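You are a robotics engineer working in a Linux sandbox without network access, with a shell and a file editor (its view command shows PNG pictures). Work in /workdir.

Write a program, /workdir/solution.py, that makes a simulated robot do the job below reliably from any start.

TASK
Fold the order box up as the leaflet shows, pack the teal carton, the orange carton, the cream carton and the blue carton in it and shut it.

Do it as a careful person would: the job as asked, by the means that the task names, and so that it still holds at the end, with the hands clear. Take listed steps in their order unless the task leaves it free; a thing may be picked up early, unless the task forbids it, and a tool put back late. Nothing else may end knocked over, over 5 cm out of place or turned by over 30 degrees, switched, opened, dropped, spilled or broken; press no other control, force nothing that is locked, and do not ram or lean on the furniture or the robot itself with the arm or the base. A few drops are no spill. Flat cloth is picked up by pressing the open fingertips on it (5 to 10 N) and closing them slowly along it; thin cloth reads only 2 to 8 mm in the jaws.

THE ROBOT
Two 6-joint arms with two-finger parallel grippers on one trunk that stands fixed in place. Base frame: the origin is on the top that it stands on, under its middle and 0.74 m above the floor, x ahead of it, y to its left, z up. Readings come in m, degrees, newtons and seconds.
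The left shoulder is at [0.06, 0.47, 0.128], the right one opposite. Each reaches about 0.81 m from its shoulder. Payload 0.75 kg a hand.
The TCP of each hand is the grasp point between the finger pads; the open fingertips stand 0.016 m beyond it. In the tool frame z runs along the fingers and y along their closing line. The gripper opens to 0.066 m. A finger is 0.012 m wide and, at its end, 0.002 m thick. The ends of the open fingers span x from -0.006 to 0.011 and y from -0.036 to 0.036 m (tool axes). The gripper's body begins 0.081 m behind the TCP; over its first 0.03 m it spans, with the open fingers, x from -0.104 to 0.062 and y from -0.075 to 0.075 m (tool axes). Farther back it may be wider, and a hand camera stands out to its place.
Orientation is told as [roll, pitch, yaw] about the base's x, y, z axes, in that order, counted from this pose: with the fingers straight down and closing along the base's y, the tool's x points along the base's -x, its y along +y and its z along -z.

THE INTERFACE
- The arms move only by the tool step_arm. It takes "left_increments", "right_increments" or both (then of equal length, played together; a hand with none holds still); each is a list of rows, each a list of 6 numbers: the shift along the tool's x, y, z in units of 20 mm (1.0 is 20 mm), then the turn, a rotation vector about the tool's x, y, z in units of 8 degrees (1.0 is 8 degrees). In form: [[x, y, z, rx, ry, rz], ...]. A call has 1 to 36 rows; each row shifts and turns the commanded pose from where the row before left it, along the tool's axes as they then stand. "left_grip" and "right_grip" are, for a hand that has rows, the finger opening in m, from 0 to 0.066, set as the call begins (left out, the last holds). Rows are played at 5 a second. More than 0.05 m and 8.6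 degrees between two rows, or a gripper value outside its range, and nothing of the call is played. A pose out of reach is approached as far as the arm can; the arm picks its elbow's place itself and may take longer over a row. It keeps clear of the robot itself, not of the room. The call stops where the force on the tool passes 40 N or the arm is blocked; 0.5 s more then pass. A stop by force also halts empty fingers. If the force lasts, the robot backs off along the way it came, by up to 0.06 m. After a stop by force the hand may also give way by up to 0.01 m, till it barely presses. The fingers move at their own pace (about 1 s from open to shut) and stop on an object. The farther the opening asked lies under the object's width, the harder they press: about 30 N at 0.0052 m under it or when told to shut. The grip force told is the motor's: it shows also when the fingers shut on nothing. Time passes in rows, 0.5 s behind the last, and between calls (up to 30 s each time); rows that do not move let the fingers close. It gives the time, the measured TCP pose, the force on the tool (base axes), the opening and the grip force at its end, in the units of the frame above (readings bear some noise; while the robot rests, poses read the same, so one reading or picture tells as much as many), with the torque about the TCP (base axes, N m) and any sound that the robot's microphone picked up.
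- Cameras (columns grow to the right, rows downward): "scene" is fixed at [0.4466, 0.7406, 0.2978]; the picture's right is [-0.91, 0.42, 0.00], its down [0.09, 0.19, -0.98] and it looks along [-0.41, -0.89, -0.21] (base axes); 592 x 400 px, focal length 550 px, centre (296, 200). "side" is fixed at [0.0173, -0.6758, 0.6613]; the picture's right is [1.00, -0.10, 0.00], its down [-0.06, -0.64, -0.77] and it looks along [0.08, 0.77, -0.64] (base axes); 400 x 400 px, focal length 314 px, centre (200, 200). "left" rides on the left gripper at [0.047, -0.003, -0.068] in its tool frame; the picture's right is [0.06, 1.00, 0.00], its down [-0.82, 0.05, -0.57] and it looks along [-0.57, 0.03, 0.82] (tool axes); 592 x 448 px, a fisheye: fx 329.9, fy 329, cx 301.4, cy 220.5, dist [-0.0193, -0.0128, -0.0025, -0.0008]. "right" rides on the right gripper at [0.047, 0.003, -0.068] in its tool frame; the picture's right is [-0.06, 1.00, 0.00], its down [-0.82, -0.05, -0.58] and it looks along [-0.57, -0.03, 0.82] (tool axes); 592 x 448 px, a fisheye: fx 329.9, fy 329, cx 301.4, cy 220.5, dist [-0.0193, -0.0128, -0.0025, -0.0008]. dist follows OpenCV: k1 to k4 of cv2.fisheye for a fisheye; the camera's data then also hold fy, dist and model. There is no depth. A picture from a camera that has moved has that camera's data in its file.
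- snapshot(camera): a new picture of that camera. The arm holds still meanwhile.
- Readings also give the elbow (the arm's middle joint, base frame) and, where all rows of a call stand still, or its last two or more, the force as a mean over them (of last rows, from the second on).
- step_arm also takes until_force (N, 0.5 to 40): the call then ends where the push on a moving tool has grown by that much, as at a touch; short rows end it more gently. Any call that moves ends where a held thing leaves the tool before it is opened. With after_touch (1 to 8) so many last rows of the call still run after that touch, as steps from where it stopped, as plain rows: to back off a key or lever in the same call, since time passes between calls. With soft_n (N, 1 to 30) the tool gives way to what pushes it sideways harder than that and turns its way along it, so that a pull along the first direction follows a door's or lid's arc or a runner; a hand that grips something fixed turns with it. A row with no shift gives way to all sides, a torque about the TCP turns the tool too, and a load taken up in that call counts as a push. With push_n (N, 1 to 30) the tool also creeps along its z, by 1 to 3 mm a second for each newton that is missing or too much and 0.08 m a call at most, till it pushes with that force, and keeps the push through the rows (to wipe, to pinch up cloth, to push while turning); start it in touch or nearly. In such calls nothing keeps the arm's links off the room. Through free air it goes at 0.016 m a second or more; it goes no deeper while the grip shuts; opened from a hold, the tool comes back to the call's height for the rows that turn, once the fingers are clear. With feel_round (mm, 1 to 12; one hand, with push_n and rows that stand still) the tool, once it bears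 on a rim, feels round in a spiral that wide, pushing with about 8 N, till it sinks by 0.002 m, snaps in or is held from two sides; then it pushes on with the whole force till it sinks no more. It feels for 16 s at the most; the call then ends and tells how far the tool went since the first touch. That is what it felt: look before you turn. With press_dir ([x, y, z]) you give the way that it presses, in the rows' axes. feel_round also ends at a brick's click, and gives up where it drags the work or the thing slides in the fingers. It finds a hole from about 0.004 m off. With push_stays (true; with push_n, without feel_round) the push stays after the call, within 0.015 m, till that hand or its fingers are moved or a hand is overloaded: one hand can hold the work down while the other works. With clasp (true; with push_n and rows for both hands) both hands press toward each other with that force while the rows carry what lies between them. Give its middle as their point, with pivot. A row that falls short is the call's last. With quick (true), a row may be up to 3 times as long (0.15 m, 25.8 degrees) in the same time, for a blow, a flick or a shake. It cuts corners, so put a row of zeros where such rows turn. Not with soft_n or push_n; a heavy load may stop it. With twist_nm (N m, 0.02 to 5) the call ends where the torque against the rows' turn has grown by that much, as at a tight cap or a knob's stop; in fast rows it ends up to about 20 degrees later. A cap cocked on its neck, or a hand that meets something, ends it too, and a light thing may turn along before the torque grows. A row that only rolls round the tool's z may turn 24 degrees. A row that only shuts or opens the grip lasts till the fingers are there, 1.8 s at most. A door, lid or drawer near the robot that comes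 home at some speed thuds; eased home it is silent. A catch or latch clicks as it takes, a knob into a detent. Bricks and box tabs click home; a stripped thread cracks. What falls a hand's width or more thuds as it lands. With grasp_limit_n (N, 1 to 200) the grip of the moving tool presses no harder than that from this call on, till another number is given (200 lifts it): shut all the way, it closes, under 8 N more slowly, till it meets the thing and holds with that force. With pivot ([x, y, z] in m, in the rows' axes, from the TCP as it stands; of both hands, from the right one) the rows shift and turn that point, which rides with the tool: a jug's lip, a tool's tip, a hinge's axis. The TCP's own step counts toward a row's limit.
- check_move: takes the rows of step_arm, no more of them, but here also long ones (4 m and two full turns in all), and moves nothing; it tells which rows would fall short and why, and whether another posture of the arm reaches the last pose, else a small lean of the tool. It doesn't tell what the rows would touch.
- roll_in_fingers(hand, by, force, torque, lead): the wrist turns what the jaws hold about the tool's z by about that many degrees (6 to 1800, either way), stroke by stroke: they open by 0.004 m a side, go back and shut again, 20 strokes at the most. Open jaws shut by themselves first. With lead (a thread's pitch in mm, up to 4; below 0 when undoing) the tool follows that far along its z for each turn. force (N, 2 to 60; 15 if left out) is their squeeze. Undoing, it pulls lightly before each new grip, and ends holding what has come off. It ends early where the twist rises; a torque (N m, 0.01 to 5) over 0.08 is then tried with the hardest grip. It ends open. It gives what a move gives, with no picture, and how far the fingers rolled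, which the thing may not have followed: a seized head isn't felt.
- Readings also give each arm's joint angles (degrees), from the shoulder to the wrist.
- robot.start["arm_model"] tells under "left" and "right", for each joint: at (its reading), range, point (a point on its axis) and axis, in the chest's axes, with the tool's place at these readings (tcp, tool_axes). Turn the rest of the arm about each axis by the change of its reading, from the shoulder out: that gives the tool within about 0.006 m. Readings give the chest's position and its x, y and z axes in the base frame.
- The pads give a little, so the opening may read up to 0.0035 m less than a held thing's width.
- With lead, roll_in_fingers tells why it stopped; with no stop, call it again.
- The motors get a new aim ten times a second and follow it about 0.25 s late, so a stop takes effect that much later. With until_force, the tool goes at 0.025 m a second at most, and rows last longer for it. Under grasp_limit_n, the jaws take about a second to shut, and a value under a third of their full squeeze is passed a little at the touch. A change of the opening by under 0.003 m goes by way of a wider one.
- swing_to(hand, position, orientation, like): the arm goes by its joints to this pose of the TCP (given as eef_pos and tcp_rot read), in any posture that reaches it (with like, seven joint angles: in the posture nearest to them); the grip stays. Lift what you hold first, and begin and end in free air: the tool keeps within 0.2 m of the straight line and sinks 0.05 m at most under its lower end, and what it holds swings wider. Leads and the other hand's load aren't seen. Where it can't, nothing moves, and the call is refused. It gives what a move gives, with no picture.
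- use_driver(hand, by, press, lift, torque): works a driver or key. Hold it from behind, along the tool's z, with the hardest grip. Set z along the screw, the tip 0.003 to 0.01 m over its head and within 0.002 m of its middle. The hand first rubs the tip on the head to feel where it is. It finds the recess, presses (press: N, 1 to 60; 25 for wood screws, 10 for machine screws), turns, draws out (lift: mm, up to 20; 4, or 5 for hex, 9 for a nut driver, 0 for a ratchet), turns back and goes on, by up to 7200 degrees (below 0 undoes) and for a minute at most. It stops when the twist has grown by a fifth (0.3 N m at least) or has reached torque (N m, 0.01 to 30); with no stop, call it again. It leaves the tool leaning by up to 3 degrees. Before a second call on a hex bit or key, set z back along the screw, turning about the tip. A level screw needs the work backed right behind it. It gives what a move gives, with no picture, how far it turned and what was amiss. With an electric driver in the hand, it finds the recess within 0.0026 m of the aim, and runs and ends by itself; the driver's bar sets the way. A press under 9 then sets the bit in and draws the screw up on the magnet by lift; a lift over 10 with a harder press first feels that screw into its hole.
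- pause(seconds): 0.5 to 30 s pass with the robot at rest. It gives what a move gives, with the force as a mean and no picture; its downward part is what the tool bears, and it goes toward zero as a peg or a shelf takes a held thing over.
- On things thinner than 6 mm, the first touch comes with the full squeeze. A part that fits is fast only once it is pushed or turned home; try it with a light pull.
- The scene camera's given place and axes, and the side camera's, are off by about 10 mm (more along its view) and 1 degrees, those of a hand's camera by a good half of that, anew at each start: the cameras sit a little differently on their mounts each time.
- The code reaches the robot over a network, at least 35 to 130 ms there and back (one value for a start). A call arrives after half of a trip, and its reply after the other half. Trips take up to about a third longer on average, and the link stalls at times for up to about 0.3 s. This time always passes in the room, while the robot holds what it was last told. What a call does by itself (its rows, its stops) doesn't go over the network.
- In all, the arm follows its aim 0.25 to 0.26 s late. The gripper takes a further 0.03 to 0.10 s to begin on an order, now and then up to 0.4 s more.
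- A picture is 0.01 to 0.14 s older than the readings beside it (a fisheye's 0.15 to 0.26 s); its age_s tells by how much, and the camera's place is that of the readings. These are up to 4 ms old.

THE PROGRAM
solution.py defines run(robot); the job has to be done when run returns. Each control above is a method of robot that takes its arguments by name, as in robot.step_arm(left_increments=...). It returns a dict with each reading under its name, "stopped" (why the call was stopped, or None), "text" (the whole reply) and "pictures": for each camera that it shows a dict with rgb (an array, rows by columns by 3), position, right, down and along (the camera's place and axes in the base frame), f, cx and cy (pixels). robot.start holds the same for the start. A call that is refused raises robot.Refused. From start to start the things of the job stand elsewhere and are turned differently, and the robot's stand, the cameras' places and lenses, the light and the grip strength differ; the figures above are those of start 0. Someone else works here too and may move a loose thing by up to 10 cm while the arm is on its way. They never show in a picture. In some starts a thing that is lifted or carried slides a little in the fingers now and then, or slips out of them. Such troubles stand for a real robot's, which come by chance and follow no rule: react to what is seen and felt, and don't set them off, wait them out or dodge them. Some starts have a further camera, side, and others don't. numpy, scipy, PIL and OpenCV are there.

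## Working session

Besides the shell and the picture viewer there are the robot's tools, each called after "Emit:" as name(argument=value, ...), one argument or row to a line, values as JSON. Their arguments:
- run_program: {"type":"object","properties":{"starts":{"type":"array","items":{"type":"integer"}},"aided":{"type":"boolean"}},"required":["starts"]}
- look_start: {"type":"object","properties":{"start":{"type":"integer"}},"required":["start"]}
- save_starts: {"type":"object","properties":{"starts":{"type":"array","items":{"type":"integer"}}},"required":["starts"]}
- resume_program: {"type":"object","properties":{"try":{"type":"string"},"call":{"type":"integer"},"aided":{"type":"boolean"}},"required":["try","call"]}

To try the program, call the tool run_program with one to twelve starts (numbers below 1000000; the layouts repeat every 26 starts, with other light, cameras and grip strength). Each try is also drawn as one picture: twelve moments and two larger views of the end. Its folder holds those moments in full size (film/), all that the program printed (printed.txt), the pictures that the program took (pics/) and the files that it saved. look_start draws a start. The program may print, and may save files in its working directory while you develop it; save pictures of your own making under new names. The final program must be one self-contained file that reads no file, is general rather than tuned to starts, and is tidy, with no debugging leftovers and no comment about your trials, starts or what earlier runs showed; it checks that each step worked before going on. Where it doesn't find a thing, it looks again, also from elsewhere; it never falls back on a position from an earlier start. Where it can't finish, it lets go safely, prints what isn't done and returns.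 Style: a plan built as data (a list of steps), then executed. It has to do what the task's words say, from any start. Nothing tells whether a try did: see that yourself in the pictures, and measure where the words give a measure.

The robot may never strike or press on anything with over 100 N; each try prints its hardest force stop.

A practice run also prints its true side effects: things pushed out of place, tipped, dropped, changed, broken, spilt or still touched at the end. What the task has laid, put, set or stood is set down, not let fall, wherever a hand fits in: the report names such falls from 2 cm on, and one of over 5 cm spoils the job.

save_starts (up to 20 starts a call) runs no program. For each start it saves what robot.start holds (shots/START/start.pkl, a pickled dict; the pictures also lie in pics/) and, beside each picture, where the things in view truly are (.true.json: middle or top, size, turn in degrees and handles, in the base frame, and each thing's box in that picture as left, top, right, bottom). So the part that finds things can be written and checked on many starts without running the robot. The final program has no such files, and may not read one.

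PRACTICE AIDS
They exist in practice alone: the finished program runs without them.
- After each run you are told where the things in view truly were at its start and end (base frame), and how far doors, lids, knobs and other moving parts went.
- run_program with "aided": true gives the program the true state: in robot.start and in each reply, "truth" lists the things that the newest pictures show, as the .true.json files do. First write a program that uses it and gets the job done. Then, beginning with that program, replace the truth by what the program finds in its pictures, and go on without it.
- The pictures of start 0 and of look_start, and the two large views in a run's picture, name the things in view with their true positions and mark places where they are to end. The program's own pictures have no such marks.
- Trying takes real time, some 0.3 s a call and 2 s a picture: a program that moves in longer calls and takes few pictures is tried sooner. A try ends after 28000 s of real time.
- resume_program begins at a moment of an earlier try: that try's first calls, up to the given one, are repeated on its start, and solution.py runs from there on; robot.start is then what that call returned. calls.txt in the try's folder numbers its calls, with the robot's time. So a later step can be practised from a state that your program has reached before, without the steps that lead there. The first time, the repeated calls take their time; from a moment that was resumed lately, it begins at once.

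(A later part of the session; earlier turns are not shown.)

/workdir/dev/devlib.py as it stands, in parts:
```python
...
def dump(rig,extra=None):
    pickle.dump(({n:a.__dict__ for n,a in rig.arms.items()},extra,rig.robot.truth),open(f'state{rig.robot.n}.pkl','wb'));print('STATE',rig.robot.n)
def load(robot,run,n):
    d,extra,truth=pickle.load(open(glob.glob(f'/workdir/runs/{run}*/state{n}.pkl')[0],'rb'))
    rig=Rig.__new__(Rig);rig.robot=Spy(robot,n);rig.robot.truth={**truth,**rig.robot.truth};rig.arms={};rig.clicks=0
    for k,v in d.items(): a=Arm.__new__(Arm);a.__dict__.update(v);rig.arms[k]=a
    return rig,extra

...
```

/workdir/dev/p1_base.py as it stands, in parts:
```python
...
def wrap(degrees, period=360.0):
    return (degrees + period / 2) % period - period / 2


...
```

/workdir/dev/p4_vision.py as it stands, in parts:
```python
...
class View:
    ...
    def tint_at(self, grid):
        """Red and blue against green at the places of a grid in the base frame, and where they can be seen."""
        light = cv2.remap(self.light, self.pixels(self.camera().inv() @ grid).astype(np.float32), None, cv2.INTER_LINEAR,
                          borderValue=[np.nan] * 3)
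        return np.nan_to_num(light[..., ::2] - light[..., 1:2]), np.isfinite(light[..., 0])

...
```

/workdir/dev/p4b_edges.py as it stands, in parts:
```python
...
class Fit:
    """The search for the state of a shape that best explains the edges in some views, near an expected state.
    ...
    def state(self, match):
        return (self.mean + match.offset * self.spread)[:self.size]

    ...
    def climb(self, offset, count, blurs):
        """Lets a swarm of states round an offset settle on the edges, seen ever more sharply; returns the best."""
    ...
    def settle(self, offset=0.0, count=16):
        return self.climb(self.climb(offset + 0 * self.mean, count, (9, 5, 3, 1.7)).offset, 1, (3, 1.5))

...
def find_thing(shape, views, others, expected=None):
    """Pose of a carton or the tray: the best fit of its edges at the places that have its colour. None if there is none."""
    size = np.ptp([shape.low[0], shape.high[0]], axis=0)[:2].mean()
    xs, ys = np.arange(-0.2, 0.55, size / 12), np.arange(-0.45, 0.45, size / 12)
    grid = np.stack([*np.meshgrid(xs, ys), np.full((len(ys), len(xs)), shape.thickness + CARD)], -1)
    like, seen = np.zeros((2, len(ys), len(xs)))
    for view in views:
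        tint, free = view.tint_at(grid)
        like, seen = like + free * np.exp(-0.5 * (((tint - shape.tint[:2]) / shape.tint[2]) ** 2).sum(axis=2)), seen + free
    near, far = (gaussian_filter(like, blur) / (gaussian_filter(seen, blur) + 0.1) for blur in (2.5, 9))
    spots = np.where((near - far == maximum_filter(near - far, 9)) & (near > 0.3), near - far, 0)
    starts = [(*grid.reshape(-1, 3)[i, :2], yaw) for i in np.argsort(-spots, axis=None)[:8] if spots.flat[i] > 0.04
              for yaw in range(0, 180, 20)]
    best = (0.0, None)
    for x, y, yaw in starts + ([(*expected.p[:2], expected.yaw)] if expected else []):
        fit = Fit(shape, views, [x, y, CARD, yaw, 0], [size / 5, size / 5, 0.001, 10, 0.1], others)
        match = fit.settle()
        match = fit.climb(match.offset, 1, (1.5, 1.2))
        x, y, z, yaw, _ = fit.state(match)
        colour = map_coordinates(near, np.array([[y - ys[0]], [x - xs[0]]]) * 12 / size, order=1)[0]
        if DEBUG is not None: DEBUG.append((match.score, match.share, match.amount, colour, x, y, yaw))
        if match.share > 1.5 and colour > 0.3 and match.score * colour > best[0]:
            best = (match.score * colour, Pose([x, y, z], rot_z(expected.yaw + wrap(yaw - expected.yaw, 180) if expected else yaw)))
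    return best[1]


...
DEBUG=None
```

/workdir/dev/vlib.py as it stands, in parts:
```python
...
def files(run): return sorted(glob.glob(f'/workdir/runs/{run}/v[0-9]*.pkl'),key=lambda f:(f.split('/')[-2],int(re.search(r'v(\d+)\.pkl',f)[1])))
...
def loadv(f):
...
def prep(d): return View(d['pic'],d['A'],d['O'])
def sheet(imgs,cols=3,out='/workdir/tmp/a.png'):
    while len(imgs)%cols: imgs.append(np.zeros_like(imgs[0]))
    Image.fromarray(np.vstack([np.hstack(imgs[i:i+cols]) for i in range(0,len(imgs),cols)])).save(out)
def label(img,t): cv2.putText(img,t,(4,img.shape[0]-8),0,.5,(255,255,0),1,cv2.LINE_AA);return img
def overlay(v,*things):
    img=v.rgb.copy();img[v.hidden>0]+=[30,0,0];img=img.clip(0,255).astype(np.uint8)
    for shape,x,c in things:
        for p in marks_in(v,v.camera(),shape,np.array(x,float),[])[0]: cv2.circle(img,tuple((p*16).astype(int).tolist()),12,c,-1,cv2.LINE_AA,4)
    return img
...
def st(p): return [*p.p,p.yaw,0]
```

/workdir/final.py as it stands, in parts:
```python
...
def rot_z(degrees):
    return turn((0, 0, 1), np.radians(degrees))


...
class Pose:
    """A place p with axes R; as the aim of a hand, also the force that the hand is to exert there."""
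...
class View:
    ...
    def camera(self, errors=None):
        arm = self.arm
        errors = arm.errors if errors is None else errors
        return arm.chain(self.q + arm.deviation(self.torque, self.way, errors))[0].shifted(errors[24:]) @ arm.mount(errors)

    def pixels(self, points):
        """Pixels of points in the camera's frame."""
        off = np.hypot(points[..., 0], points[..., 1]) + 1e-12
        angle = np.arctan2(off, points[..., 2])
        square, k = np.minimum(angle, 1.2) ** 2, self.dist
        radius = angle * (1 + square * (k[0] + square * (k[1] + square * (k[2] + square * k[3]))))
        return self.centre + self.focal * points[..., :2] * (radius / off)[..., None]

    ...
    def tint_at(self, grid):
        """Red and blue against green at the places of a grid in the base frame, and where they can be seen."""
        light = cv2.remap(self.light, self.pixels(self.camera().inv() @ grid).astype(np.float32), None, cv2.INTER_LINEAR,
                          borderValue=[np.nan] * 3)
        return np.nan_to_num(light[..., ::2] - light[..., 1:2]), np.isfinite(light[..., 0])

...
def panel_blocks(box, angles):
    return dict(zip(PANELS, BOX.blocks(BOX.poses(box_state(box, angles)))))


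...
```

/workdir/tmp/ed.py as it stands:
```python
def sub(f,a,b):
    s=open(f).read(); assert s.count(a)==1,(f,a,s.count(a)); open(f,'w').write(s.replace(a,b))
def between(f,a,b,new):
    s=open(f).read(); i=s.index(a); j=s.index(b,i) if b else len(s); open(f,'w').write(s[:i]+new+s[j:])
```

```bash
cd /workdir; sed -n 1,150p dev/p4b_edges.py; sed -n 95,110p dev/p3_box.py
```

```text
# ---------------------------------------------------------------- fitting things to their edges

REACH = 36  # pixels that are searched on either side of a mark
ACROSS = np.arange(-REACH, REACH + 1, dtype=np.float32)
NUDGE = np.r_[0.0012, 0.0012, 0.0013, np.radians([0.3] * 3)]  # how far a camera may be from where it is reckoned to be

# The kinds of marks: what a step down and a step up in whiteness count there, and what it costs if there is neither.
CUT, OUTLINE, OUTLINE_ON_CARD, CUT_OUTLINE, CUT_ON_CARD, FAINT = range(6)
WORTH = np.float32([[1, 0, 0.37], [1, 0.25, 0.38], [0.7, 0.4, 0.19], [0.2, 0.65, 0.17], [0, 0.75, 0.22], [0.5, 0.55, 0.17]])

Match = collections.namedtuple("Match", "score share amount offset normal")


def dot(a, b):
    return np.einsum("...i,...i", a, b)


def ray_hits(origin, rays, blocks):
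    """For each block and ray, the part of the ray's length at which it enters the block; inf where it passes by."""
    R, p, low, high = (np.float32(part) for part in zip(*((pose.R, pose.p, low, high) for pose, low, high in blocks)))
    origin, rays = R.swapaxes(1, 2) @ np.float32(origin - p)[..., None], R.swapaxes(1, 2) @ np.float32(rays.T) + 1e-12
    a, b = (low[..., None] + 0.0003 - origin) / rays, (high[..., None] - 0.0003 - origin) / rays
    enter, leave = np.minimum(a, b).max(axis=1), np.maximum(a, b).min(axis=1)
    return np.where((enter < leave) & (leave > 0), enter, np.inf)


def peaks(steps, soft):
    """Near 1 where a step is clear and the steepest of its neighbours."""
    steps = np.maximum(steps, 0)
    return steps ** 2 / (maximum_filter1d(steps, 7, axis=1) ** 2 + soft ** 2)


def marks_in(view, camera, shape, state, others):
    """The marks that a view should show: pixel, way across the edge, kind, length, and pixels gone across for each change of the
    state and each nudge of the camera."""
    poses, seen = shape.poses(state), camera.inv()
    R, p = np.array([pose.R for pose in poses]), np.array([pose.p for pose in poses])
    points = dot(R[shape.panel], shape.place[:, None]) + p[shape.panel]
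    use = (view.sample(view.hidden, view.pixels(seen @ points), outside=1, order=0) == 0) & (points[:, 2] > -0.004)
    panel, neighbour, face, points = shape.panel[use], shape.neighbour[use], shape.face[use], points[use]
    along, inward, beyond = (dot(R[each], way[use, None]) for each, way in
                             ((panel, shape.along), (panel, shape.inward), (neighbour, shape.beyond)))
    rays, normals = points - camera.p, R[panel, :, 2]
    across = np.cross(along, rays)
    across /= -np.copysign(np.linalg.norm(across, axis=1) + 1e-12, dot(across, inward))[:, None]
    outline, turned = dot(across, beyond) < 0, -np.sign(dot(normals, rays))
    points += across * ((face == 0) & outline)[:, None] * 0.55 * shape.thickness
    pixels = view.pixels(seen @ points)
    way, tangent = ((view.pixels(seen @ (points + 1e-4 * each)) - pixels) * 1e4 for each in (across, along))
    scale = np.linalg.norm(way, axis=1)[:, None]
    hits = ray_hits(camera.p, rays, shape.blocks(poses) + others)
    hits[panel, np.arange(len(panel))] = hits[neighbour, np.arange(len(panel))] = np.inf
    backed, rim = np.isfinite(hits.min(axis=0)), np.abs(dot(across, beyond)) * shape.thickness * scale[:, 0]
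    kind = np.select([(face == 0) & ~outline, face == -turned, ~outline & (rim > 1.5), turned * normals[:, 2] < -0.25],
                     [np.where(dot(inward, beyond) > -0.85, FAINT, -1), np.where(outline & (rim > 2.5), CUT_OUTLINE + backed, -1),
                      CUT, FAINT], OUTLINE + backed)
    across *= scale
    hinges = np.array([np.r_[pose.R @ axis, np.cross(pose @ point, pose.R @ axis)]
                       for pose, (_, point, axis, _) in zip(poses, shape.panels.values())])
    slopes = np.c_[across, np.radians(np.cross(points - state[:3], across)[:, 2]),
                   np.radians(np.c_[np.cross(points, across), across] @ hinges.T) * shape.turns[panel],
                   -across, -np.cross(points - view.pivot, across)]
    shown = (kind >= 0) & (hits.min(axis=0) > 0.995)
    return pixels[shown], (way / scale)[shown], kind[shown], np.linalg.norm(tangent[shown], axis=1) * SPACING, slopes[shown]


class Fit:
    """The search for the state of a shape that best explains the edges in some views, near an expected state.

    Offsets from that state are counted in spreads, and are followed by those of the cameras."""

    def __init__(self, shape, views, state, spread, others):
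        self.shape, self.views, self.others, self.size = shape, views, others, len(state)
        self.cameras = [view.camera().shifted(-view.pivot) for view in views]
        self.mean, self.spread = np.r_[state, np.zeros(6 * len(views))], np.r_[spread, np.tile(NUDGE, len(views))]
        self.random = np.random.default_rng(0)

    def state(self, match):
        return (self.mean + match.offset * self.spread)[:self.size]

    def doubt(self, match, weights):
        """The spread that is left in a weighted sum of the state."""
        weights = np.pad(weights, (0, len(self.mean) - len(weights))) * self.spread
        return np.sqrt(weights @ np.linalg.solve(match.normal, weights))

    def read(self, offset):
        """For all marks: their slopes, their weights, the evidence for an edge on a line across each, and their costs."""
        values, rows = self.mean + offset * self.spread, []
        for i, (view, camera) in enumerate(zip(self.views, self.cameras)):
            own = self.size + 6 * i + np.arange(6)
            nudge = Pose(view.pivot + values[own[:3]], exp_rot(values[own[3:]]))
            pixels, ways, kinds, lengths, part = marks_in(view, nudge @ camera, self.shape, values[:self.size], self.others)
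            slopes = np.zeros((len(kinds), len(values)))
            slopes[:, np.r_[:self.size, own]] = part
            steps, worth, weights = view.steps(pixels, ways), WORTH[kinds], np.minimum(lengths, 10) / 9
            if self.shape.tint is None:
                steps = 2 * steps[..., 2] - steps[..., 0]
                evidence, costs = worth[:, :1] * peaks(steps, 0.16) + worth[:, 1:2] * peaks(-steps, 0.16), worth[:, 2]
            else:
                evidence, costs = peaks(np.abs(steps).max(axis=2), 0.1), 0.37
            rows.append((slopes * self.spread, weights[:, None], evidence * weights[:, None], costs * weights))
        return [np.concatenate(part, dtype=np.float32) for part in zip(*rows)]

    def climb(self, offset, count, blurs):
        """Lets a swarm of states round an offset settle on the edges, seen ever more sharply; returns the best."""
        slopes, weights, evidence, costs = self.read(offset)
        marks, shape = np.arange(len(slopes)), (count, len(offset))
        typical = np.sqrt((slopes ** 2).sum(axis=0) / ((slopes != 0).sum(axis=0) + 1e-9))
        swarm = self.random.standard_normal(shape) * (self.random.random(shape) < 0.5) * 12 / np.maximum(typical, 9)
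        swarm[0] = 0

        def landing():
            return marks, np.clip(np.rint(swarm @ slopes.T), -REACH, REACH).astype(int) + REACH

        for blur in blurs:
            bell = np.exp(-0.5 * ((ACROSS[:, None] - ACROSS) / blur) ** 2)
            mass = evidence @ bell + 1e-6
            pull = mass / (mass + 0.4 * blur ** 0.5 * weights) * weights / blur ** 2 * (np.abs(ACROSS) < REACH)
            aim = pull * (evidence @ (bell * ACROSS[:, None])) / mass
            for _ in range(2):
                at, spring = landing(), 4 / (3 + (offset + swarm) ** 2)
                normal = (slopes.T * pull[at][:, None]) @ slopes + spring[:, None] * np.eye(len(offset))
                swarm = np.linalg.solve(normal, (aim[at] @ slopes - spring * offset)[..., None])[..., 0]
        support = np.maximum(evidence, 0.8 * maximum_filter1d(evidence, 3, axis=1))[landing()].sum(axis=1)
        scores = support - costs.sum() - 2 * np.log1p((offset + swarm) ** 2 / 3).sum(axis=1)
        best = scores.argmax()
        return Match(scores[best], support[best] / (costs.sum() + 1e-6), costs.sum(), offset + swarm[best], normal[best])

    def settle(self, offset=0.0, count=16):
        return self.climb(self.climb(offset + 0 * self.mean, count, (9, 5, 3, 1.7)).offset, 1, (3, 1.5))

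    def search(self, best, draw, rounds):
        """Tries to better a match, from the best or the expected state with some values drawn anew (the others are nan)."""
        for i in range(rounds):
            drawn = (np.pad(draw(self.random), (0, len(self.mean) - self.size), constant_values=np.nan) - self.mean) / self.spread
            match = self.settle(np.where(np.isnan(drawn), best.offset if i % 3 else 0, drawn), 4)
            best = match if match.score > best.score else best
        return self.climb(self.climb(best.offset, 16, (5, 3, 1.5)).offset, 1, (1.5, 1.2))


def find_thing(shape, views, others, expected=None):
    """Pose of a carton or the tray: the best fit of its edges at the places that have its colour. None if there is none."""
    size = np.ptp([shape.low[0], shape.high[0]], axis=0)[:2].mean()
    xs, ys = np.arange(-0.2, 0.55, size / 12), np.arange(-0.45, 0.45, size / 12)
    grid = np.stack([*np.meshgrid(xs, ys), np.full((len(ys), len(xs)), shape.thickness + CARD)], -1)
    like, seen = np.zeros((2, len(ys), len(xs)))
    for view in views:
        tint, free = view.tint_at(grid)


def panel_poses(angles):
    return dict(zip(PANELS, BOX.poses(box_state(Pose([0, 0, 0]), angles))))


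BOX = Shape(PANELS, CARD, SLOTS)

# The cartons: length, width and height, and the place of each in the box.
CARTONS = {"teal": (0.058, 0.042, 0.02), "orange": (0.062, 0.04, 0.018), "cream": (0.05, 0.036, 0.018), "blue": (0.054, 0.04, 0.02)}
PLACES = {name: Pose([u, v, CARD], rot_z(90)) for name, u, v in (
    ("teal", -0.037, -0.024), ("orange", 0.037, -0.022), ("cream", 0.037, 0.0398), ("blue", -0.037, 0.0378))}
TINTS = {"teal": (-0.8, 0.02, 0.35), "orange": (0.8, -1.1, 0.55), "cream": (0.02, -0.13, 0.09), "blue": (-0.38, 0.55, 0.25)}
SHAPES = {name: block_shape(size, TINTS[name]) for name, size in CARTONS.items()}
TRAY = block_shape((0.17, 0.2, 0.009), (-0.05, 0.1, 0.13))
LEAFLET = block_shape((0.42, 0.3, 0.001))
```

```bash
cd /workdir; cat > tmp/cr.py <<'E'
import sys;sys.path.insert(0,'/workdir/dev')
from vlib import *
import devlib
imgs=[]
for run,k in (('060_start24',3),('060_start17',3)):
    L=[d for d in map(loadv,files(run)) if d.get('kind')=='carton' and d['carton']=='cream']
    for d in L[:k]:
        v=prep(d);t=d['tcart']['cream']
        devlib.DEBUG=[]
        others=[*panel_blocks(d['box'],d['angles']).values()]
        p=find_thing(SHAPES['cream'],[v],others)
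        tint,free=v.tint_at(np.array([[t@[a,b,.018] for a in (-.015,0,.015)] for b in (-.01,0,.01)]))
        tt,_=v.tint_at(np.array([[d['ttray']@[a,0,.009] for a in (-.015,0,.015)]]))
        print(d['f'],'tint',tint.reshape(-1,2).mean(0),free.mean(),'tray',tt.reshape(-1,2).mean(0),'true',t.p,t.yaw)
        for r in sorted(devlib.DEBUG,key=lambda r:-r[0]*r[3])[:4]: print('   ',np.array(r))
        th=[(SHAPES['cream'],st(t),(0,255,0))]+([(SHAPES['cream'],st(p),(255,0,0))] if p else [])
        imgs.append(label(overlay(v,*th),d['f']))
sheet(imgs)
E
python3 tmp/cr.py
```

```text
060_start24/v495 tint [-0.07 -0.04] 1.0 tray [-0.13  0.06] true [ 0.16 -0.16  0.  ] -99.34542704022101
    [  1.16   1.37   3.26   0.7   -0.08   0.36 139.67]
    [ 1.05  1.46  2.49  0.71  0.22 -0.01 -1.31]
    [ 1.    1.35  3.04  0.7  -0.08  0.36 20.25]
    [  1.4    1.75   1.93   0.47  -0.14   0.23 139.36]
060_start24/v500 tint [0. 0.] 0.0 tray [0. 0.] true [ 0.16 -0.16  0.  ] -99.34542704022101
    [ -1.14   0.85   6.87   0.56  -0.03   0.39 136.39]
    [-1.51  0.81  5.65  0.53 -0.02  0.4  55.27]
    [-1.55  0.81  5.93  0.53 -0.02  0.4  43.21]
    [-2.64  0.67  5.74  0.47 -0.02  0.4  -0.5 ]
060_start24/v503 tint [-0.06 -0.04] 1.0 tray [-0.13  0.06] true [ 0.16 -0.16  0.  ] -99.34542704022101
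    [ 1.26  1.54  2.49  0.73  0.22 -0.02 -1.22]
    [  1.02   1.5    2.28   0.74   0.22  -0.02 117.25]
    [  0.79   1.26   3.27   0.69  -0.08   0.36 140.22]
    [ 0.75  1.26  3.38  0.69 -0.08  0.36 37.92]
060_start17/v481 tint [-0.04 -0.05] 1.0 tray [-0.07  0.04] true [0.09 0.16 0.  ] 78.49373018299347
    [ 1.69  1.17 10.53  0.49  0.09  0.19 81.49]
    [ 1.12  1.29  4.16  0.72 -0.02 -0.11 62.32]
    [ 1.12  1.29  4.7   0.71 -0.02 -0.12 43.96]
    [ 1.05  1.3   4.88  0.69 -0.03 -0.11 99.25]
060_start17/v484 tint [-0.03 -0.06] 1.0 tray [-0.05  0.03] true [0.09 0.16 0.  ] 78.49373018299347
    [10.23  1.9  12.26  0.45  0.09  0.16 78.52]
    [ 8.85  1.88 12.29  0.45  0.09  0.16 77.89]
    [ 4.32  1.59 10.94  0.46  0.08  0.15 78.94]
    [ 2.41  1.87  2.88  0.33  0.41 -0.18 18.35]
060_start17/v487 tint [-0.03 -0.05] 1.0 tray [-0.07  0.05] true [0.09 0.16 0.  ] 78.49373018299347
    [ 1.27  1.29  4.64  0.72 -0.06 -0.12 21.26]
    [ 1.02  2.3   0.93  0.8   0.09 -0.08 20.17]
    [  1.06   1.29   4.35   0.71  -0.07  -0.11 137.93]
    [ 0.92  1.16  6.97  0.75  0.07  0.42 -5.22]
```

View /workdir/tmp/a.png

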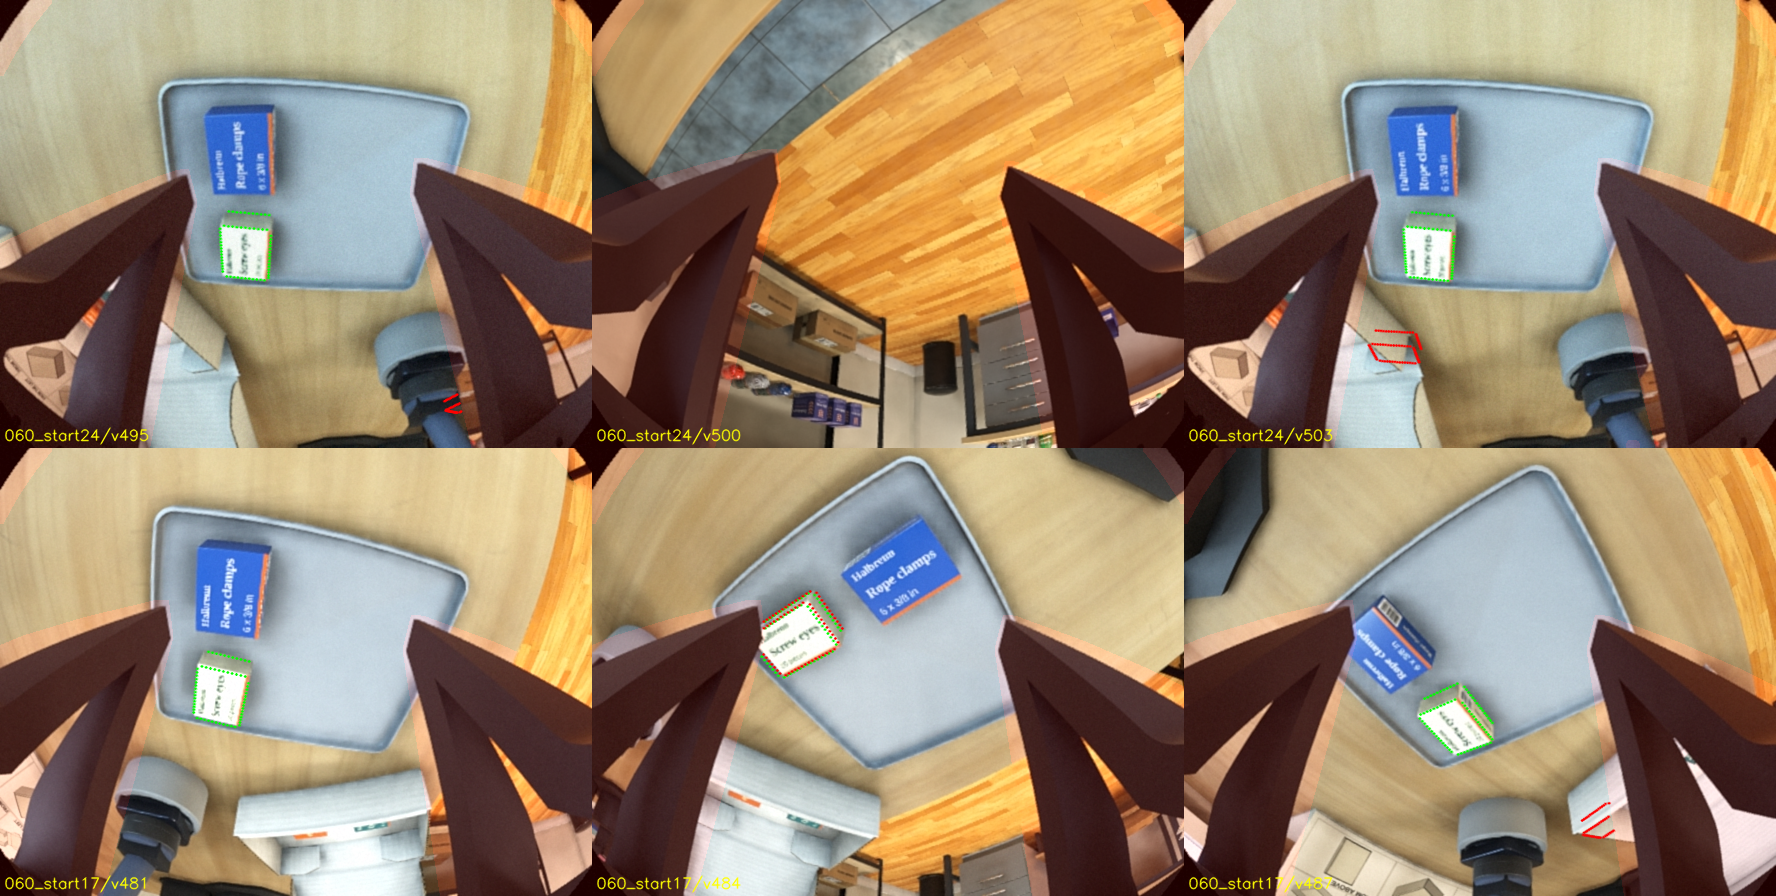

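```bash
cd /workdir; cat > tmp/cr2.py <<'E'
import sys;sys.path.insert(0,'/workdir/dev')
from vlib import *
rows=[];K=[]
for f in files('060*')+files('059*')+files('058*'):
    d=pickle.load(open(f,'rb'))
    if d.get('kind')!='carton': continue
    d=loadv(f);K.append(f)
    if 'cream' not in d['tcart'] or 'cream carton' not in d['fresh']: continue
    v=prep(d);t=d['tcart']['cream']
    g=np.array([[t@[a,b,.018] for a in np.linspace(-.02,.02,9)] for b in np.linspace(-.014,.014,7)])
    def feat(g):
        L=cv2.remap(v.light,v.pixels(v.camera().inv()@g).astype(np.float32),None,cv2.INTER_LINEAR,borderValue=[np.nan]*3).reshape(-1,3)
        L=L[np.isfinite(L[:,0])]
        return None if len(L)<30 else np.r_[np.median(L[:,::2]-L[:,1:2],0),np.median(L[:,1])-np.log(v.white+12),np.exp(np.median(L[:,1]))-12]
    a=feat(g);b=feat(np.array([[d['ttray']@[a,b,.004] for a in np.linspace(-.01,.01,5)] for b in np.linspace(-.08,.08,11)]))
    if a is not None and b is not None and np.linalg.norm(t.p-d['ttray'].p)<.1: rows.append((d['f'],a,b))
pickle.dump(K,open('tmp/cartonviews.pkl','wb'))
import itertools
for k,g in itertools.groupby(rows,lambda r:r[0].split('/')[0]):
    g=list(g);A=np.array([r[1] for r in g]);B=np.array([r[2] for r in g]);print(k,len(g),A.min(0),A.max(0),'tray',np.median(B,0))
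E
python3 tmp/cr2.py
```

```text
060_start14 5 [  0.01  -0.13   0.3  191.83] [  0.02  -0.13   0.5  215.36] tray [ -0.05   0.05  -0.02 116.82]
060_start16 5 [  0.01  -0.1    0.34 237.8 ] [  0.02  -0.1    0.51 248.45] tray [ -0.05   0.06  -0.11 130.88]
060_start17 28 [ -0.01  -0.08   0.17 220.72] [  0.01  -0.     0.34 253.91] tray [ -0.08   0.04   0.03 194.07]
060_start19 8 [  0.02  -0.13   0.28 172.33] [  0.03  -0.1    0.48 205.16] tray [ -0.04   0.06  -0.02 117.46]
060_start20 4 [ -0.    -0.13   0.42 213.28] [  0.03  -0.01   0.69 254.25] tray [ -0.04   0.04  -0.04 120.97]
060_start21 5 [ -0.    -0.11   0.03 241.88] [ -0.    -0.03   0.4  254.38] tray [ -0.07   0.04  -0.11 164.22]
060_start22 6 [ -0.01  -0.07   0.3  220.08] [ -0.01  -0.07   0.44 244.96] tray [ -0.1    0.09  -0.03 155.33]
060_start23 7 [ -0.    -0.15   0.32 213.17] [  0.01  -0.12   0.52 250.36] tray [ -0.05   0.01  -0.06 134.32]
060_start24 15 [ -0.03  -0.05   0.25 236.84] [ -0.    -0.     0.46 253.75] tray [ -0.14   0.07   0.07 188.77]
060_start25 5 [ -0.    -0.06   0.38 239.61] [  0.    -0.06   0.43 251.69] tray [ -0.08   0.1   -0.1  144.16]
060_start26 5 [  0.03  -0.13   0.34 191.22] [  0.04  -0.11   0.45 221.09] tray [ -0.02   0.03  -0.04 132.58]
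059_start26 4 [  0.01  -0.13   0.17 193.68] [  0.04  -0.11   0.36 242.92] tray [ -0.02   0.03  -0.   152.81]
059_start27 2 [ -0.01  -0.11   0.3  217.28] [ -0.01  -0.1    0.38 239.63] tray [ -0.08   0.05   0.02 164.03]
059_start29 1 [  0.01  -0.08   0.43 194.87] [  0.01  -0.08   0.43 194.87] tray [ -0.06   0.08  -0.   122.35]
059_start30 2 [  0.02  -0.12   0.36 187.12] [  0.02  -0.1    0.36 210.15] tray [ -0.05   0.06  -0.06 127.28]
059_start31 6 [ -0.03  -0.14   0.39 191.67] [  0.04  -0.06   0.65 234.43] tray [ -0.04   0.05  -0.01 133.19]
059_start32 2 [ -0.02  -0.06   0.37 222.96] [ -0.02  -0.05   0.56 229.99] tray [ -0.1    0.12   0.01 139.81]
059_start34 2 [ -0.03  -0.12   0.39 219.29] [ -0.03  -0.11   0.4  246.25] tray [ -0.11   0.05  -0.05 145.18]
059_start35 2 [ -0.03  -0.05   0.28 249.05] [ -0.02   0.01   0.46 251.45] tray [ -0.09   0.1   -0.   171.04]
059_start36 1 [ -0.03  -0.08   0.46 245.05] [ -0.03  -0.08   0.46 245.05] tray [ -0.13   0.08   0.03 154.34]
059_start44 2 [ -0.04  -0.08   0.37 218.96] [ -0.03  -0.04   0.65 239.02] tray [ -0.12   0.09   0.05 140.58]
058_start2 2 [ -0.02  -0.09   0.36 224.56] [ -0.02  -0.09   0.54 230.89] tray [ -0.12   0.1    0.06 150.91]
058_start7 1 [  0.03  -0.17   0.48 171.46] [  0.03  -0.17   0.48 171.46] tray [-0.04  0.04 -0.05 95.9 ]
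```

```bash
cd /workdir; python3 - <<'E'
import sys; sys.path.insert(0,'tmp'); from ed import *
sub('dev/p4_vision.py','''        """Red and blue against green at the places of a grid in the base frame, and where they can be seen."""''','''        """Red and blue against green, and the brightness, at the places of a grid in the base frame, and where they can be seen."""''')
sub('dev/p4_vision.py','''        return np.nan_to_num(light[..., ::2] - light[..., 1:2]), np.isfinite(light[..., 0])''','''        return np.nan_to_num(light[..., ::2] - light[..., 1:2]), np.nan_to_num(light[..., 1]), np.isfinite(light[..., 0])''')
E
grep -n "tint_at" dev/p*_*.py; sed -n '/^def find_thing/,/^def find_leaflet/p' dev/p4b_edges.py >/dev/null; python3 - <<'E'
import sys; sys.path.insert(0,'/workdir/tmp'); from ed import *
import os; os.chdir('/workdir')
between('dev/p4b_edges.py','    like, seen = np.zeros((2, len(ys), len(xs)))','    starts = [(*grid','''    like, bright, seen = np.zeros((3, len(ys), len(xs)))
    for view in views:
        tint, light, free = view.tint_at(grid)
        like += free * np.exp(-0.5 * (((tint - shape.tint[:2]) / shape.tint[2]) ** 2).sum(axis=2))
        bright, seen = bright + free * (light - np.log(view.white)), seen + free

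    def standing_out(values):
        near, far = (gaussian_filter(values, blur) / (gaussian_filter(seen, blur) + 0.1) for blur in (2.5, 9))
        return near, near - far

    near, spots = standing_out(like)
    spots += standing_out(bright)[1] * near * shape.tint[3]
    spots = np.where((spots == maximum_filter(spots, 9)) & (near > 0.3) & (minimum_filter(seen, 5) > 0), spots, 0)
''')
sub('dev/p3_box.py','''TINTS = {"teal": (-0.8, 0.02, 0.35), "orange": (0.8, -1.1, 0.55), "cream": (0.02, -0.13, 0.09), "blue": (-0.38, 0.55, 0.25)}''','''# Their tints: red and blue against green, the spread of these, and by how much being brighter than the ground counts.
TINTS = {"teal": (-0.8, 0.02, 0.35, 0), "orange": (0.8, -1.1, 0.55, 0), "cream": (0.01, -0.09, 0.09, 3), "blue": (-0.38, 0.55, 0.25, 0)}''')
sub('dev/p3_box.py','(-0.05, 0.1, 0.13))','(-0.05, 0.1, 0.13, 0))')
E
grep -n "import" dev/p1_base.py; sed -n '/^def find_thing/,/^def find_leaflet/p' dev/p4b_edges.py; cat tmp/ed.py
```

```text
dev/p4_vision.py:63:    def tint_at(self, grid):
dev/p4b_edges.py:150:        tint, free = view.tint_at(grid)
1:import collections
2:import contextlib
3:import copy
4:import itertools
5:import re
7:import numpy as np
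8:import cv2
9:from scipy.ndimage import gaussian_filter, map_coordinates, maximum_filter, maximum_filter1d
10:from scipy.optimize import least_squares
11:from scipy.spatial import cKDTree
12:from scipy.spatial.transform import Rotation
def find_thing(shape, views, others, expected=None):
    """Pose of a carton or the tray: the best fit of its edges at the places that have its colour. None if there is none."""
    size = np.ptp([shape.low[0], shape.high[0]], axis=0)[:2].mean()
    xs, ys = np.arange(-0.2, 0.55, size / 12), np.arange(-0.45, 0.45, size / 12)
    grid = np.stack([*np.meshgrid(xs, ys), np.full((len(ys), len(xs)), shape.thickness + CARD)], -1)
    like, bright, seen = np.zeros((3, len(ys), len(xs)))
    for view in views:
        tint, light, free = view.tint_at(grid)
        like += free * np.exp(-0.5 * (((tint - shape.tint[:2]) / shape.tint[2]) ** 2).sum(axis=2))
        bright, seen = bright + free * (light - np.log(view.white)), seen + free

    def standing_out(values):
        near, far = (gaussian_filter(values, blur) / (gaussian_filter(seen, blur) + 0.1) for blur in (2.5, 9))
        return near, near - far

    near, spots = standing_out(like)
    spots += standing_out(bright)[1] * near * shape.tint[3]
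    spots = np.where((spots == maximum_filter(spots, 9)) & (near > 0.3) & (minimum_filter(seen, 5) > 0), spots, 0)
    starts = [(*grid.reshape(-1, 3)[i, :2], yaw) for i in np.argsort(-spots, axis=None)[:8] if spots.flat[i] > 0.04
              for yaw in range(0, 180, 20)]
    best = (0.0, None)
    for x, y, yaw in starts + ([(*expected.p[:2], expected.yaw)] if expected else []):
        fit = Fit(shape, views, [x, y, CARD, yaw, 0], [size / 5, size / 5, 0.001, 10, 0.1], others)
        match = fit.settle()
        match = fit.climb(match.offset, 1, (1.5, 1.2))
        x, y, z, yaw, _ = fit.state(match)
        colour = map_coordinates(near, np.array([[y - ys[0]], [x - xs[0]]]) * 12 / size, order=1)[0]
        if DEBUG is not None: DEBUG.append((match.score, match.share, match.amount, colour, x, y, yaw))
        if match.share > 1.5 and colour > 0.3 and match.score * colour > best[0]:
            best = (match.score * colour, Pose([x, y, z], rot_z(expected.yaw + wrap(yaw - expected.yaw, 180) if expected else yaw)))
    return best[1]


def find_leaflet(views, blank, way):
def sub(f,a,b):
    s=open(f).read(); assert s.count(a)==1,(f,a,s.count(a)); open(f,'w').write(s.replace(a,b))
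def between(f,a,b,new):
    s=open(f).read(); i=s.index(a); j=s.index(b,i) if b else len(s); open(f,'w').write(s[:i]+new+s[j:])
```

```bash
cd /workdir; sed -i 's/maximum_filter, maximum_filter1d$/maximum_filter, maximum_filter1d, minimum_filter/' dev/p1_base.py; grep -n "scipy.ndimage" dev/head.txt dev/p1_base.py; cat > tmp/cr3.py <<'E'
import sys;sys.path.insert(0,'/workdir/dev')
from vlib import *
import devlib
K=pickle.load(open('tmp/cartonviews.pkl','rb'));K=[f for f in K if '/060_' in f][int(sys.argv[1])::2]
out=[]
for f in K:
    d=loadv(f);n=d['carton']
    if n not in d['tcart']: continue
    v=prep(d);t=d['tcart'][n];others=[*panel_blocks(d['box'],d['angles']).values()]
    devlib.DEBUG=[]
    exp=d['expected'] if d['expected'] and np.linalg.norm(d['expected'].p-t.p)<.02 else None
    find_thing(SHAPES[n],[v],others,exp)
    D=np.array(devlib.DEBUG).reshape(-1,7)
    good=(np.hypot(D[:,4]-t.p[0],D[:,5]-t.p[1])<.004)&(np.abs(wrap(D[:,6]-t.yaw,180))<5)
    am=Fit(SHAPES[n],[v],st(t),[.001,.001,.001,1,.1],others).climb(np.zeros(11),1,(1.5,)).amount
    out.append((d['f'],n,exp is not None,am,D,good,np.linalg.norm(t.p-d['tbox'].p)<.08))
pickle.dump(out,open(f'tmp/cr3_{sys.argv[1]}.pkl','wb'))
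E
export OMP_NUM_THREADS=1; time (python3 tmp/cr3.py 0 & python3 tmp/cr3.py 1; wait); cat > tmp/cr4.py <<'E'
import pickle,numpy as np
np.set_printoptions(precision=2,suppress=True,linewidth=200)
O=sum((pickle.load(open(f'/workdir/tmp/cr3_{i}.pkl','rb')) for i in (0,1)),[])
TP=[];FP=[]
for f,n,exp,am,D,good,inbox in O:
    ok=(D[:,1]>1.5)&(D[:,3]>.3)
    g=D[good&ok];b=D[~good&ok]
    g=g[np.argmax(g[:,0]*g[:,3])] if len(g) else None;b=b[np.argmax(b[:,0]*b[:,3])] if len(b) else None
    if g is not None: TP.append(g[:4])
    if (g is None and am>4) or (b is not None and (g is None or b[0]*b[3]>g[0]*g[3])) or (g is not None and (g[0]<6 or g[2]<7)): print(f,n,exp,inbox,f'am{am:.0f}',None if g is None else g[:4],'FP',None if b is None else b[:4])
print(len(O),len(TP),np.percentile(TP,[0,5,25,50],axis=0))
E
python3 tmp/cr4.py
```

```text
dev/p1_base.py:9:from scipy.ndimage import gaussian_filter, map_coordinates, maximum_filter, maximum_filter1d, minimum_filter
060_start16/v431 teal False False am11 None FP [ 5.83  1.53 11.29  0.72]
060_start17/v442 teal False False am13 None FP None
060_start17/v491 cream False False am2 None FP [2.21 1.73 3.6  0.63]
060_start17/v518 cream False False am7 [6.38 2.01 6.44 0.7 ] FP [4.1  1.75 6.67 0.7 ]
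060_start17/v523 cream False False am7 [8.29 2.21 6.96 0.68] FP [2.56 1.84 3.08 0.43]
060_start17/v545 cream False False am5 [5.2  2.17 4.52 0.71] FP [4.43 2.05 4.65 0.71]
060_start17/v550 cream False False am4 [4.2  2.01 4.39 0.57] FP [2.28 2.21 1.95 0.78]
060_start17/v555 cream False False am0 None FP [2.24 2.49 1.66 0.68]
060_start20/v457 teal False False am13 None FP [ 5.57  1.51 12.89  0.68]
060_start21/v428 teal False False am13 None FP None
060_start22/v487 teal False False am20 None FP [ 8.29  1.5  19.88  0.56]
060_start23/v436 teal True False am19 None FP None
060_start24/v453 teal False False am13 None FP None
060_start24/v459 teal False False am13 None FP None
060_start26/v458 teal False False am13 None FP None
060_start17/v445 teal False False am13 None FP None
060_start17/v514 cream False False am5 [5.02 2.14 4.55 0.69] FP [3.66 1.88 4.7  0.69]
060_start17/v519 cream False False am4 [3.73 1.96 4.41 0.57] FP [2.75 1.78 4.52 0.57]
060_start17/v524 cream False False am0 None FP [0.94 1.92 1.43 0.42]
060_start17/v544 cream False False am8 None FP [3.   2.37 2.42 0.46]
060_start17/v549 cream False False am7 [6.69 2.06 6.43 0.7 ] FP [1.09 1.69 2.08 0.75]
060_start17/v554 cream False False am7 [7.82 2.14 6.96 0.68] FP [2.54 2.43 2.21 0.45]
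060_start19/v512 orange True False am13 None FP [11.    1.8  13.77  0.57]
060_start21/v431 teal False False am13 None FP None
060_start22/v484 teal False False am10 None FP [6.32 1.85 8.07 0.7 ]
060_start23/v433 teal False False am10 None FP [ 4.8   1.53 11.49  0.63]
060_start23/v439 teal True False am10 None FP [ 6.99  1.63 11.52  0.63]
060_start23/v504 blue True False am15 None FP [16.28  2.25 13.33  0.6 ]
060_start24/v579 cream False False am0 None FP [ 6.29  1.51 18.3   0.49]
060_start25/v465 teal False False am13 None FP [ 5.55  1.58 13.15  0.63]
060_start26/v455 teal False False am11 None FP None
186 161 [[ 3.73  1.8   4.39  0.4 ]
 [ 7.46  1.88  7.25  0.47]
 [10.82  2.06 10.93  0.52]
 [18.23  2.22 15.58  0.58]]
real	0m21.490s
user	0m40.981s
sys	0m0.250s
```

```bash
cd /workdir; cat > tmp/cr5.py <<'E'
import sys;sys.path.insert(0,'/workdir/dev')
from vlib import *
import devlib
imgs=[]
for f in sys.argv[1:]:
    d=loadv(f'/workdir/runs/060_start{f}.pkl');n=d['carton'];v=prep(d);t=d['tcart'][n]
    devlib.DEBUG=[]
    others=[*panel_blocks(d['box'],d['angles']).values()]
    p=find_thing(SHAPES[n],[v],others,d['expected'])
    m=Fit(SHAPES[n],[v],st(t),[.004,.004,.001,4,.1],others);mm=m.settle();mm=m.climb(mm.offset,1,(1.5,1.2))
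    print(d['f'],'true',t.p,t.yaw,np.array(mm[:3]),m.state(mm))
    for r in sorted(devlib.DEBUG,key=lambda r:-r[0]*r[3])[:2]: print('   ',np.array(r)*[1,1,1,1,1e3,1e3,1])
    th=[(SHAPES[n],st(t),(0,255,0))]+([(SHAPES[n],st(p),(255,0,0))] if p else [])
    imgs.append(label(overlay(v,*th),d['f']))
sheet(imgs)
E
python3 tmp/cr5.py 16/v431 17/v442 22/v487 23/v436 19/v512 23/v504
```

```text
060_start16/v431 true [0.18 0.18 0.  ] 97.19286956480926 [13.59  2.3  10.54] [ 0.18  0.18  0.   97.2  -0.  ]
    [  5.83   1.53  11.29   0.72 174.14 196.62  98.13]
    [  4.16   1.37  13.65   0.71 175.35 196.3   91.48]
060_start17/v442 true [0.18 0.15 0.  ] 84.49373018299349 [11.61  1.88 13.17] [ 0.18  0.15  0.   84.61 -0.  ]
    [  3.02   1.23  14.31   0.73 179.17 168.38  80.26]
    [  1.44   1.12  13.02   0.72 171.88 168.31  -2.66]
060_start22/v487 true [ 0.07 -0.21  0.  ] -82.96457175109161 [17.39  1.92 20.16] [  0.07  -0.21   0.   -83.05  -0.01]
    [   8.29    1.5    19.88    0.56   69.43 -200.88   96.01]
    [   6.56    1.4    19.71    0.56   68.81 -199.97   97.31]
060_start23/v436 true [0.18 0.15 0.  ] 94.00910398955894 [16.49  1.89 18.89] [ 0.18  0.16  0.   93.88 -0.01]
    [  4.01   1.25  17.2    0.63 188.12 163.48   2.25]
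    [  3.65   1.24  18.76   0.66 179.96 170.78  89.39]
060_start19/v512 true [-0.   -0.23  0.  ] -108.57984305931294 [14.42  2.16 13.17] [  -0.     -0.23    0.   -108.84   -0.  ]
    [  11.      1.8    13.77    0.57   -3.64 -239.93   72.49]
    [  -2.07    0.7     6.19    0.   -205.04 -235.22   20.56]
060_start23/v504 true [0.09 0.23 0.  ] 94.00910398955894 [11.63  1.86 13.88] [ 0.09  0.23  0.   94.75  0.  ]
    [ 16.28   2.25  13.33   0.6   82.67 232.25  94.29]
    [ 15.23   2.18  13.3    0.6   82.97 232.09  93.74]
```

View /workdir/tmp/a.png

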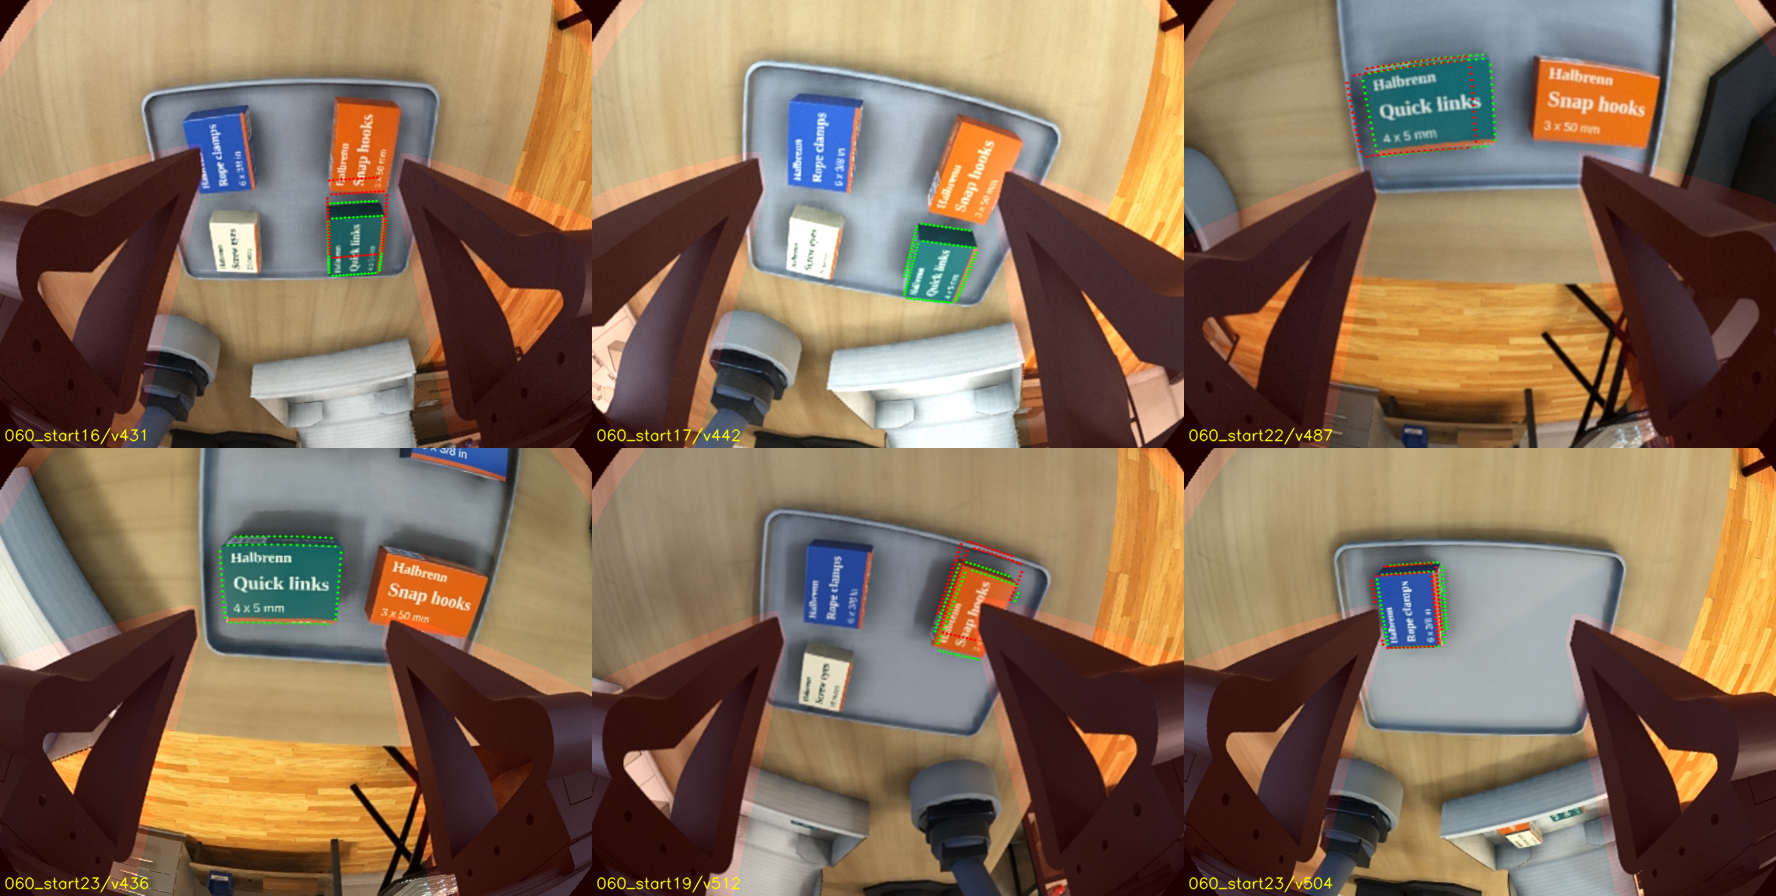

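```bash
cd /workdir; python3 - <<'E'
import sys; sys.path.insert(0,'/workdir/tmp'); from ed import *
between('dev/p4b_edges.py','    starts = [(*grid','def find_leaflet','''
    def fitted(x, y, yaw):
        fit = Fit(shape, views, [x, y, CARD, yaw, 0], [size / 5, size / 5, 0.001, 10, 0.1], others)
        match = fit.climb(fit.settle().offset, 1, (1.5, 1.2))
        x, y, z, yaw, _ = fit.state(match)
        colour = map_coordinates(near, np.array([[y - ys[0]], [x - xs[0]]]) * 12 / size, order=1)[0]
        if DEBUG is not None: DEBUG.append((match.score, match.share, match.amount, colour, x, y, yaw))
        return (match.score + 3) * colour * (colour > 0.3), match.score > 5 and match.share > 1.6, x, y, z, yaw

    fits = [fitted(*expected.p[:2], expected.yaw)] if expected else []
    for i in np.argsort(-spots, axis=None)[:8]:
        if spots.flat[i] > 0.04:
            x, y, _ = grid.reshape(-1, 3)[i]
            fits += [fitted(x, y, yaw) for yaw in range(0, 180, 20)]
    for turn in (0, 90, 0) if fits else ():
        *_, x, y, _, yaw = max(fits)
        fits += [fitted(x + dx, y + dy, yaw + turn) for dx, dy in itertools.product(np.linspace(-0.4, 0.4, 5) * size, repeat=2)]
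    worth, sure, *place, yaw = max(fits, default=[0] * 6)
    if sure and worth > 0:
        return Pose(place, rot_z(expected.yaw + wrap(yaw - expected.yaw, 180) if expected else yaw))
    return None


''')
E
sed -i 's/ok=(D\[:,1\]>1.5)&(D\[:,3\]>.3)/ok=(D[:,1]>1.6)\&(D[:,3]>.3)\&(D[:,0]>5)/' tmp/cr4.py
export OMP_NUM_THREADS=1; time (python3 tmp/cr3.py 0 & python3 tmp/cr3.py 1; wait); python3 tmp/cr4.py
```

```text
060_start14/v387 teal False False am12 [12.31  2.   12.4   0.65] FP [12.73  2.03 12.39  0.65]
060_start17/v518 cream False False am7 [6.54 2.03 6.35 0.7 ] FP [5.71 1.98 6.34 0.7 ]
060_start17/v523 cream False False am7 [8.59 2.23 6.96 0.68] FP None
060_start17/v545 cream False False am5 [5.48 2.21 4.55 0.71] FP None
060_start17/v550 cream False False am4 None FP None
060_start24/v459 teal False False am13 None FP None
060_start26/v458 teal False False am13 None FP None
060_start17/v445 teal False False am13 None FP None
060_start17/v514 cream False False am5 [5.26 2.16 4.55 0.69] FP None
060_start17/v519 cream False False am4 None FP None
060_start17/v544 cream False False am8 None FP None
060_start17/v549 cream False False am7 [6.8  2.06 6.43 0.7 ] FP None
060_start17/v554 cream False False am7 [8.23 2.26 6.95 0.68] FP None
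060_start21/v431 teal False False am13 None FP None
060_start23/v504 blue True False am15 [14.06  2.04 14.35  0.6 ] FP [16.47  2.25 13.33  0.6 ]
060_start24/v500 cream False False am0 None FP [6.22 1.88 7.09 0.42]
060_start24/v579 cream False False am0 None FP [ 9.16  1.6  18.23  0.49]
186 173 [[ 5.26  1.85  4.55  0.4 ]
 [ 8.21  1.92  8.51  0.47]
 [11.56  2.07 10.92  0.52]
 [18.21  2.23 15.21  0.58]]
real	1m1.012s
user	1m57.178s
sys	0m0.239s
```

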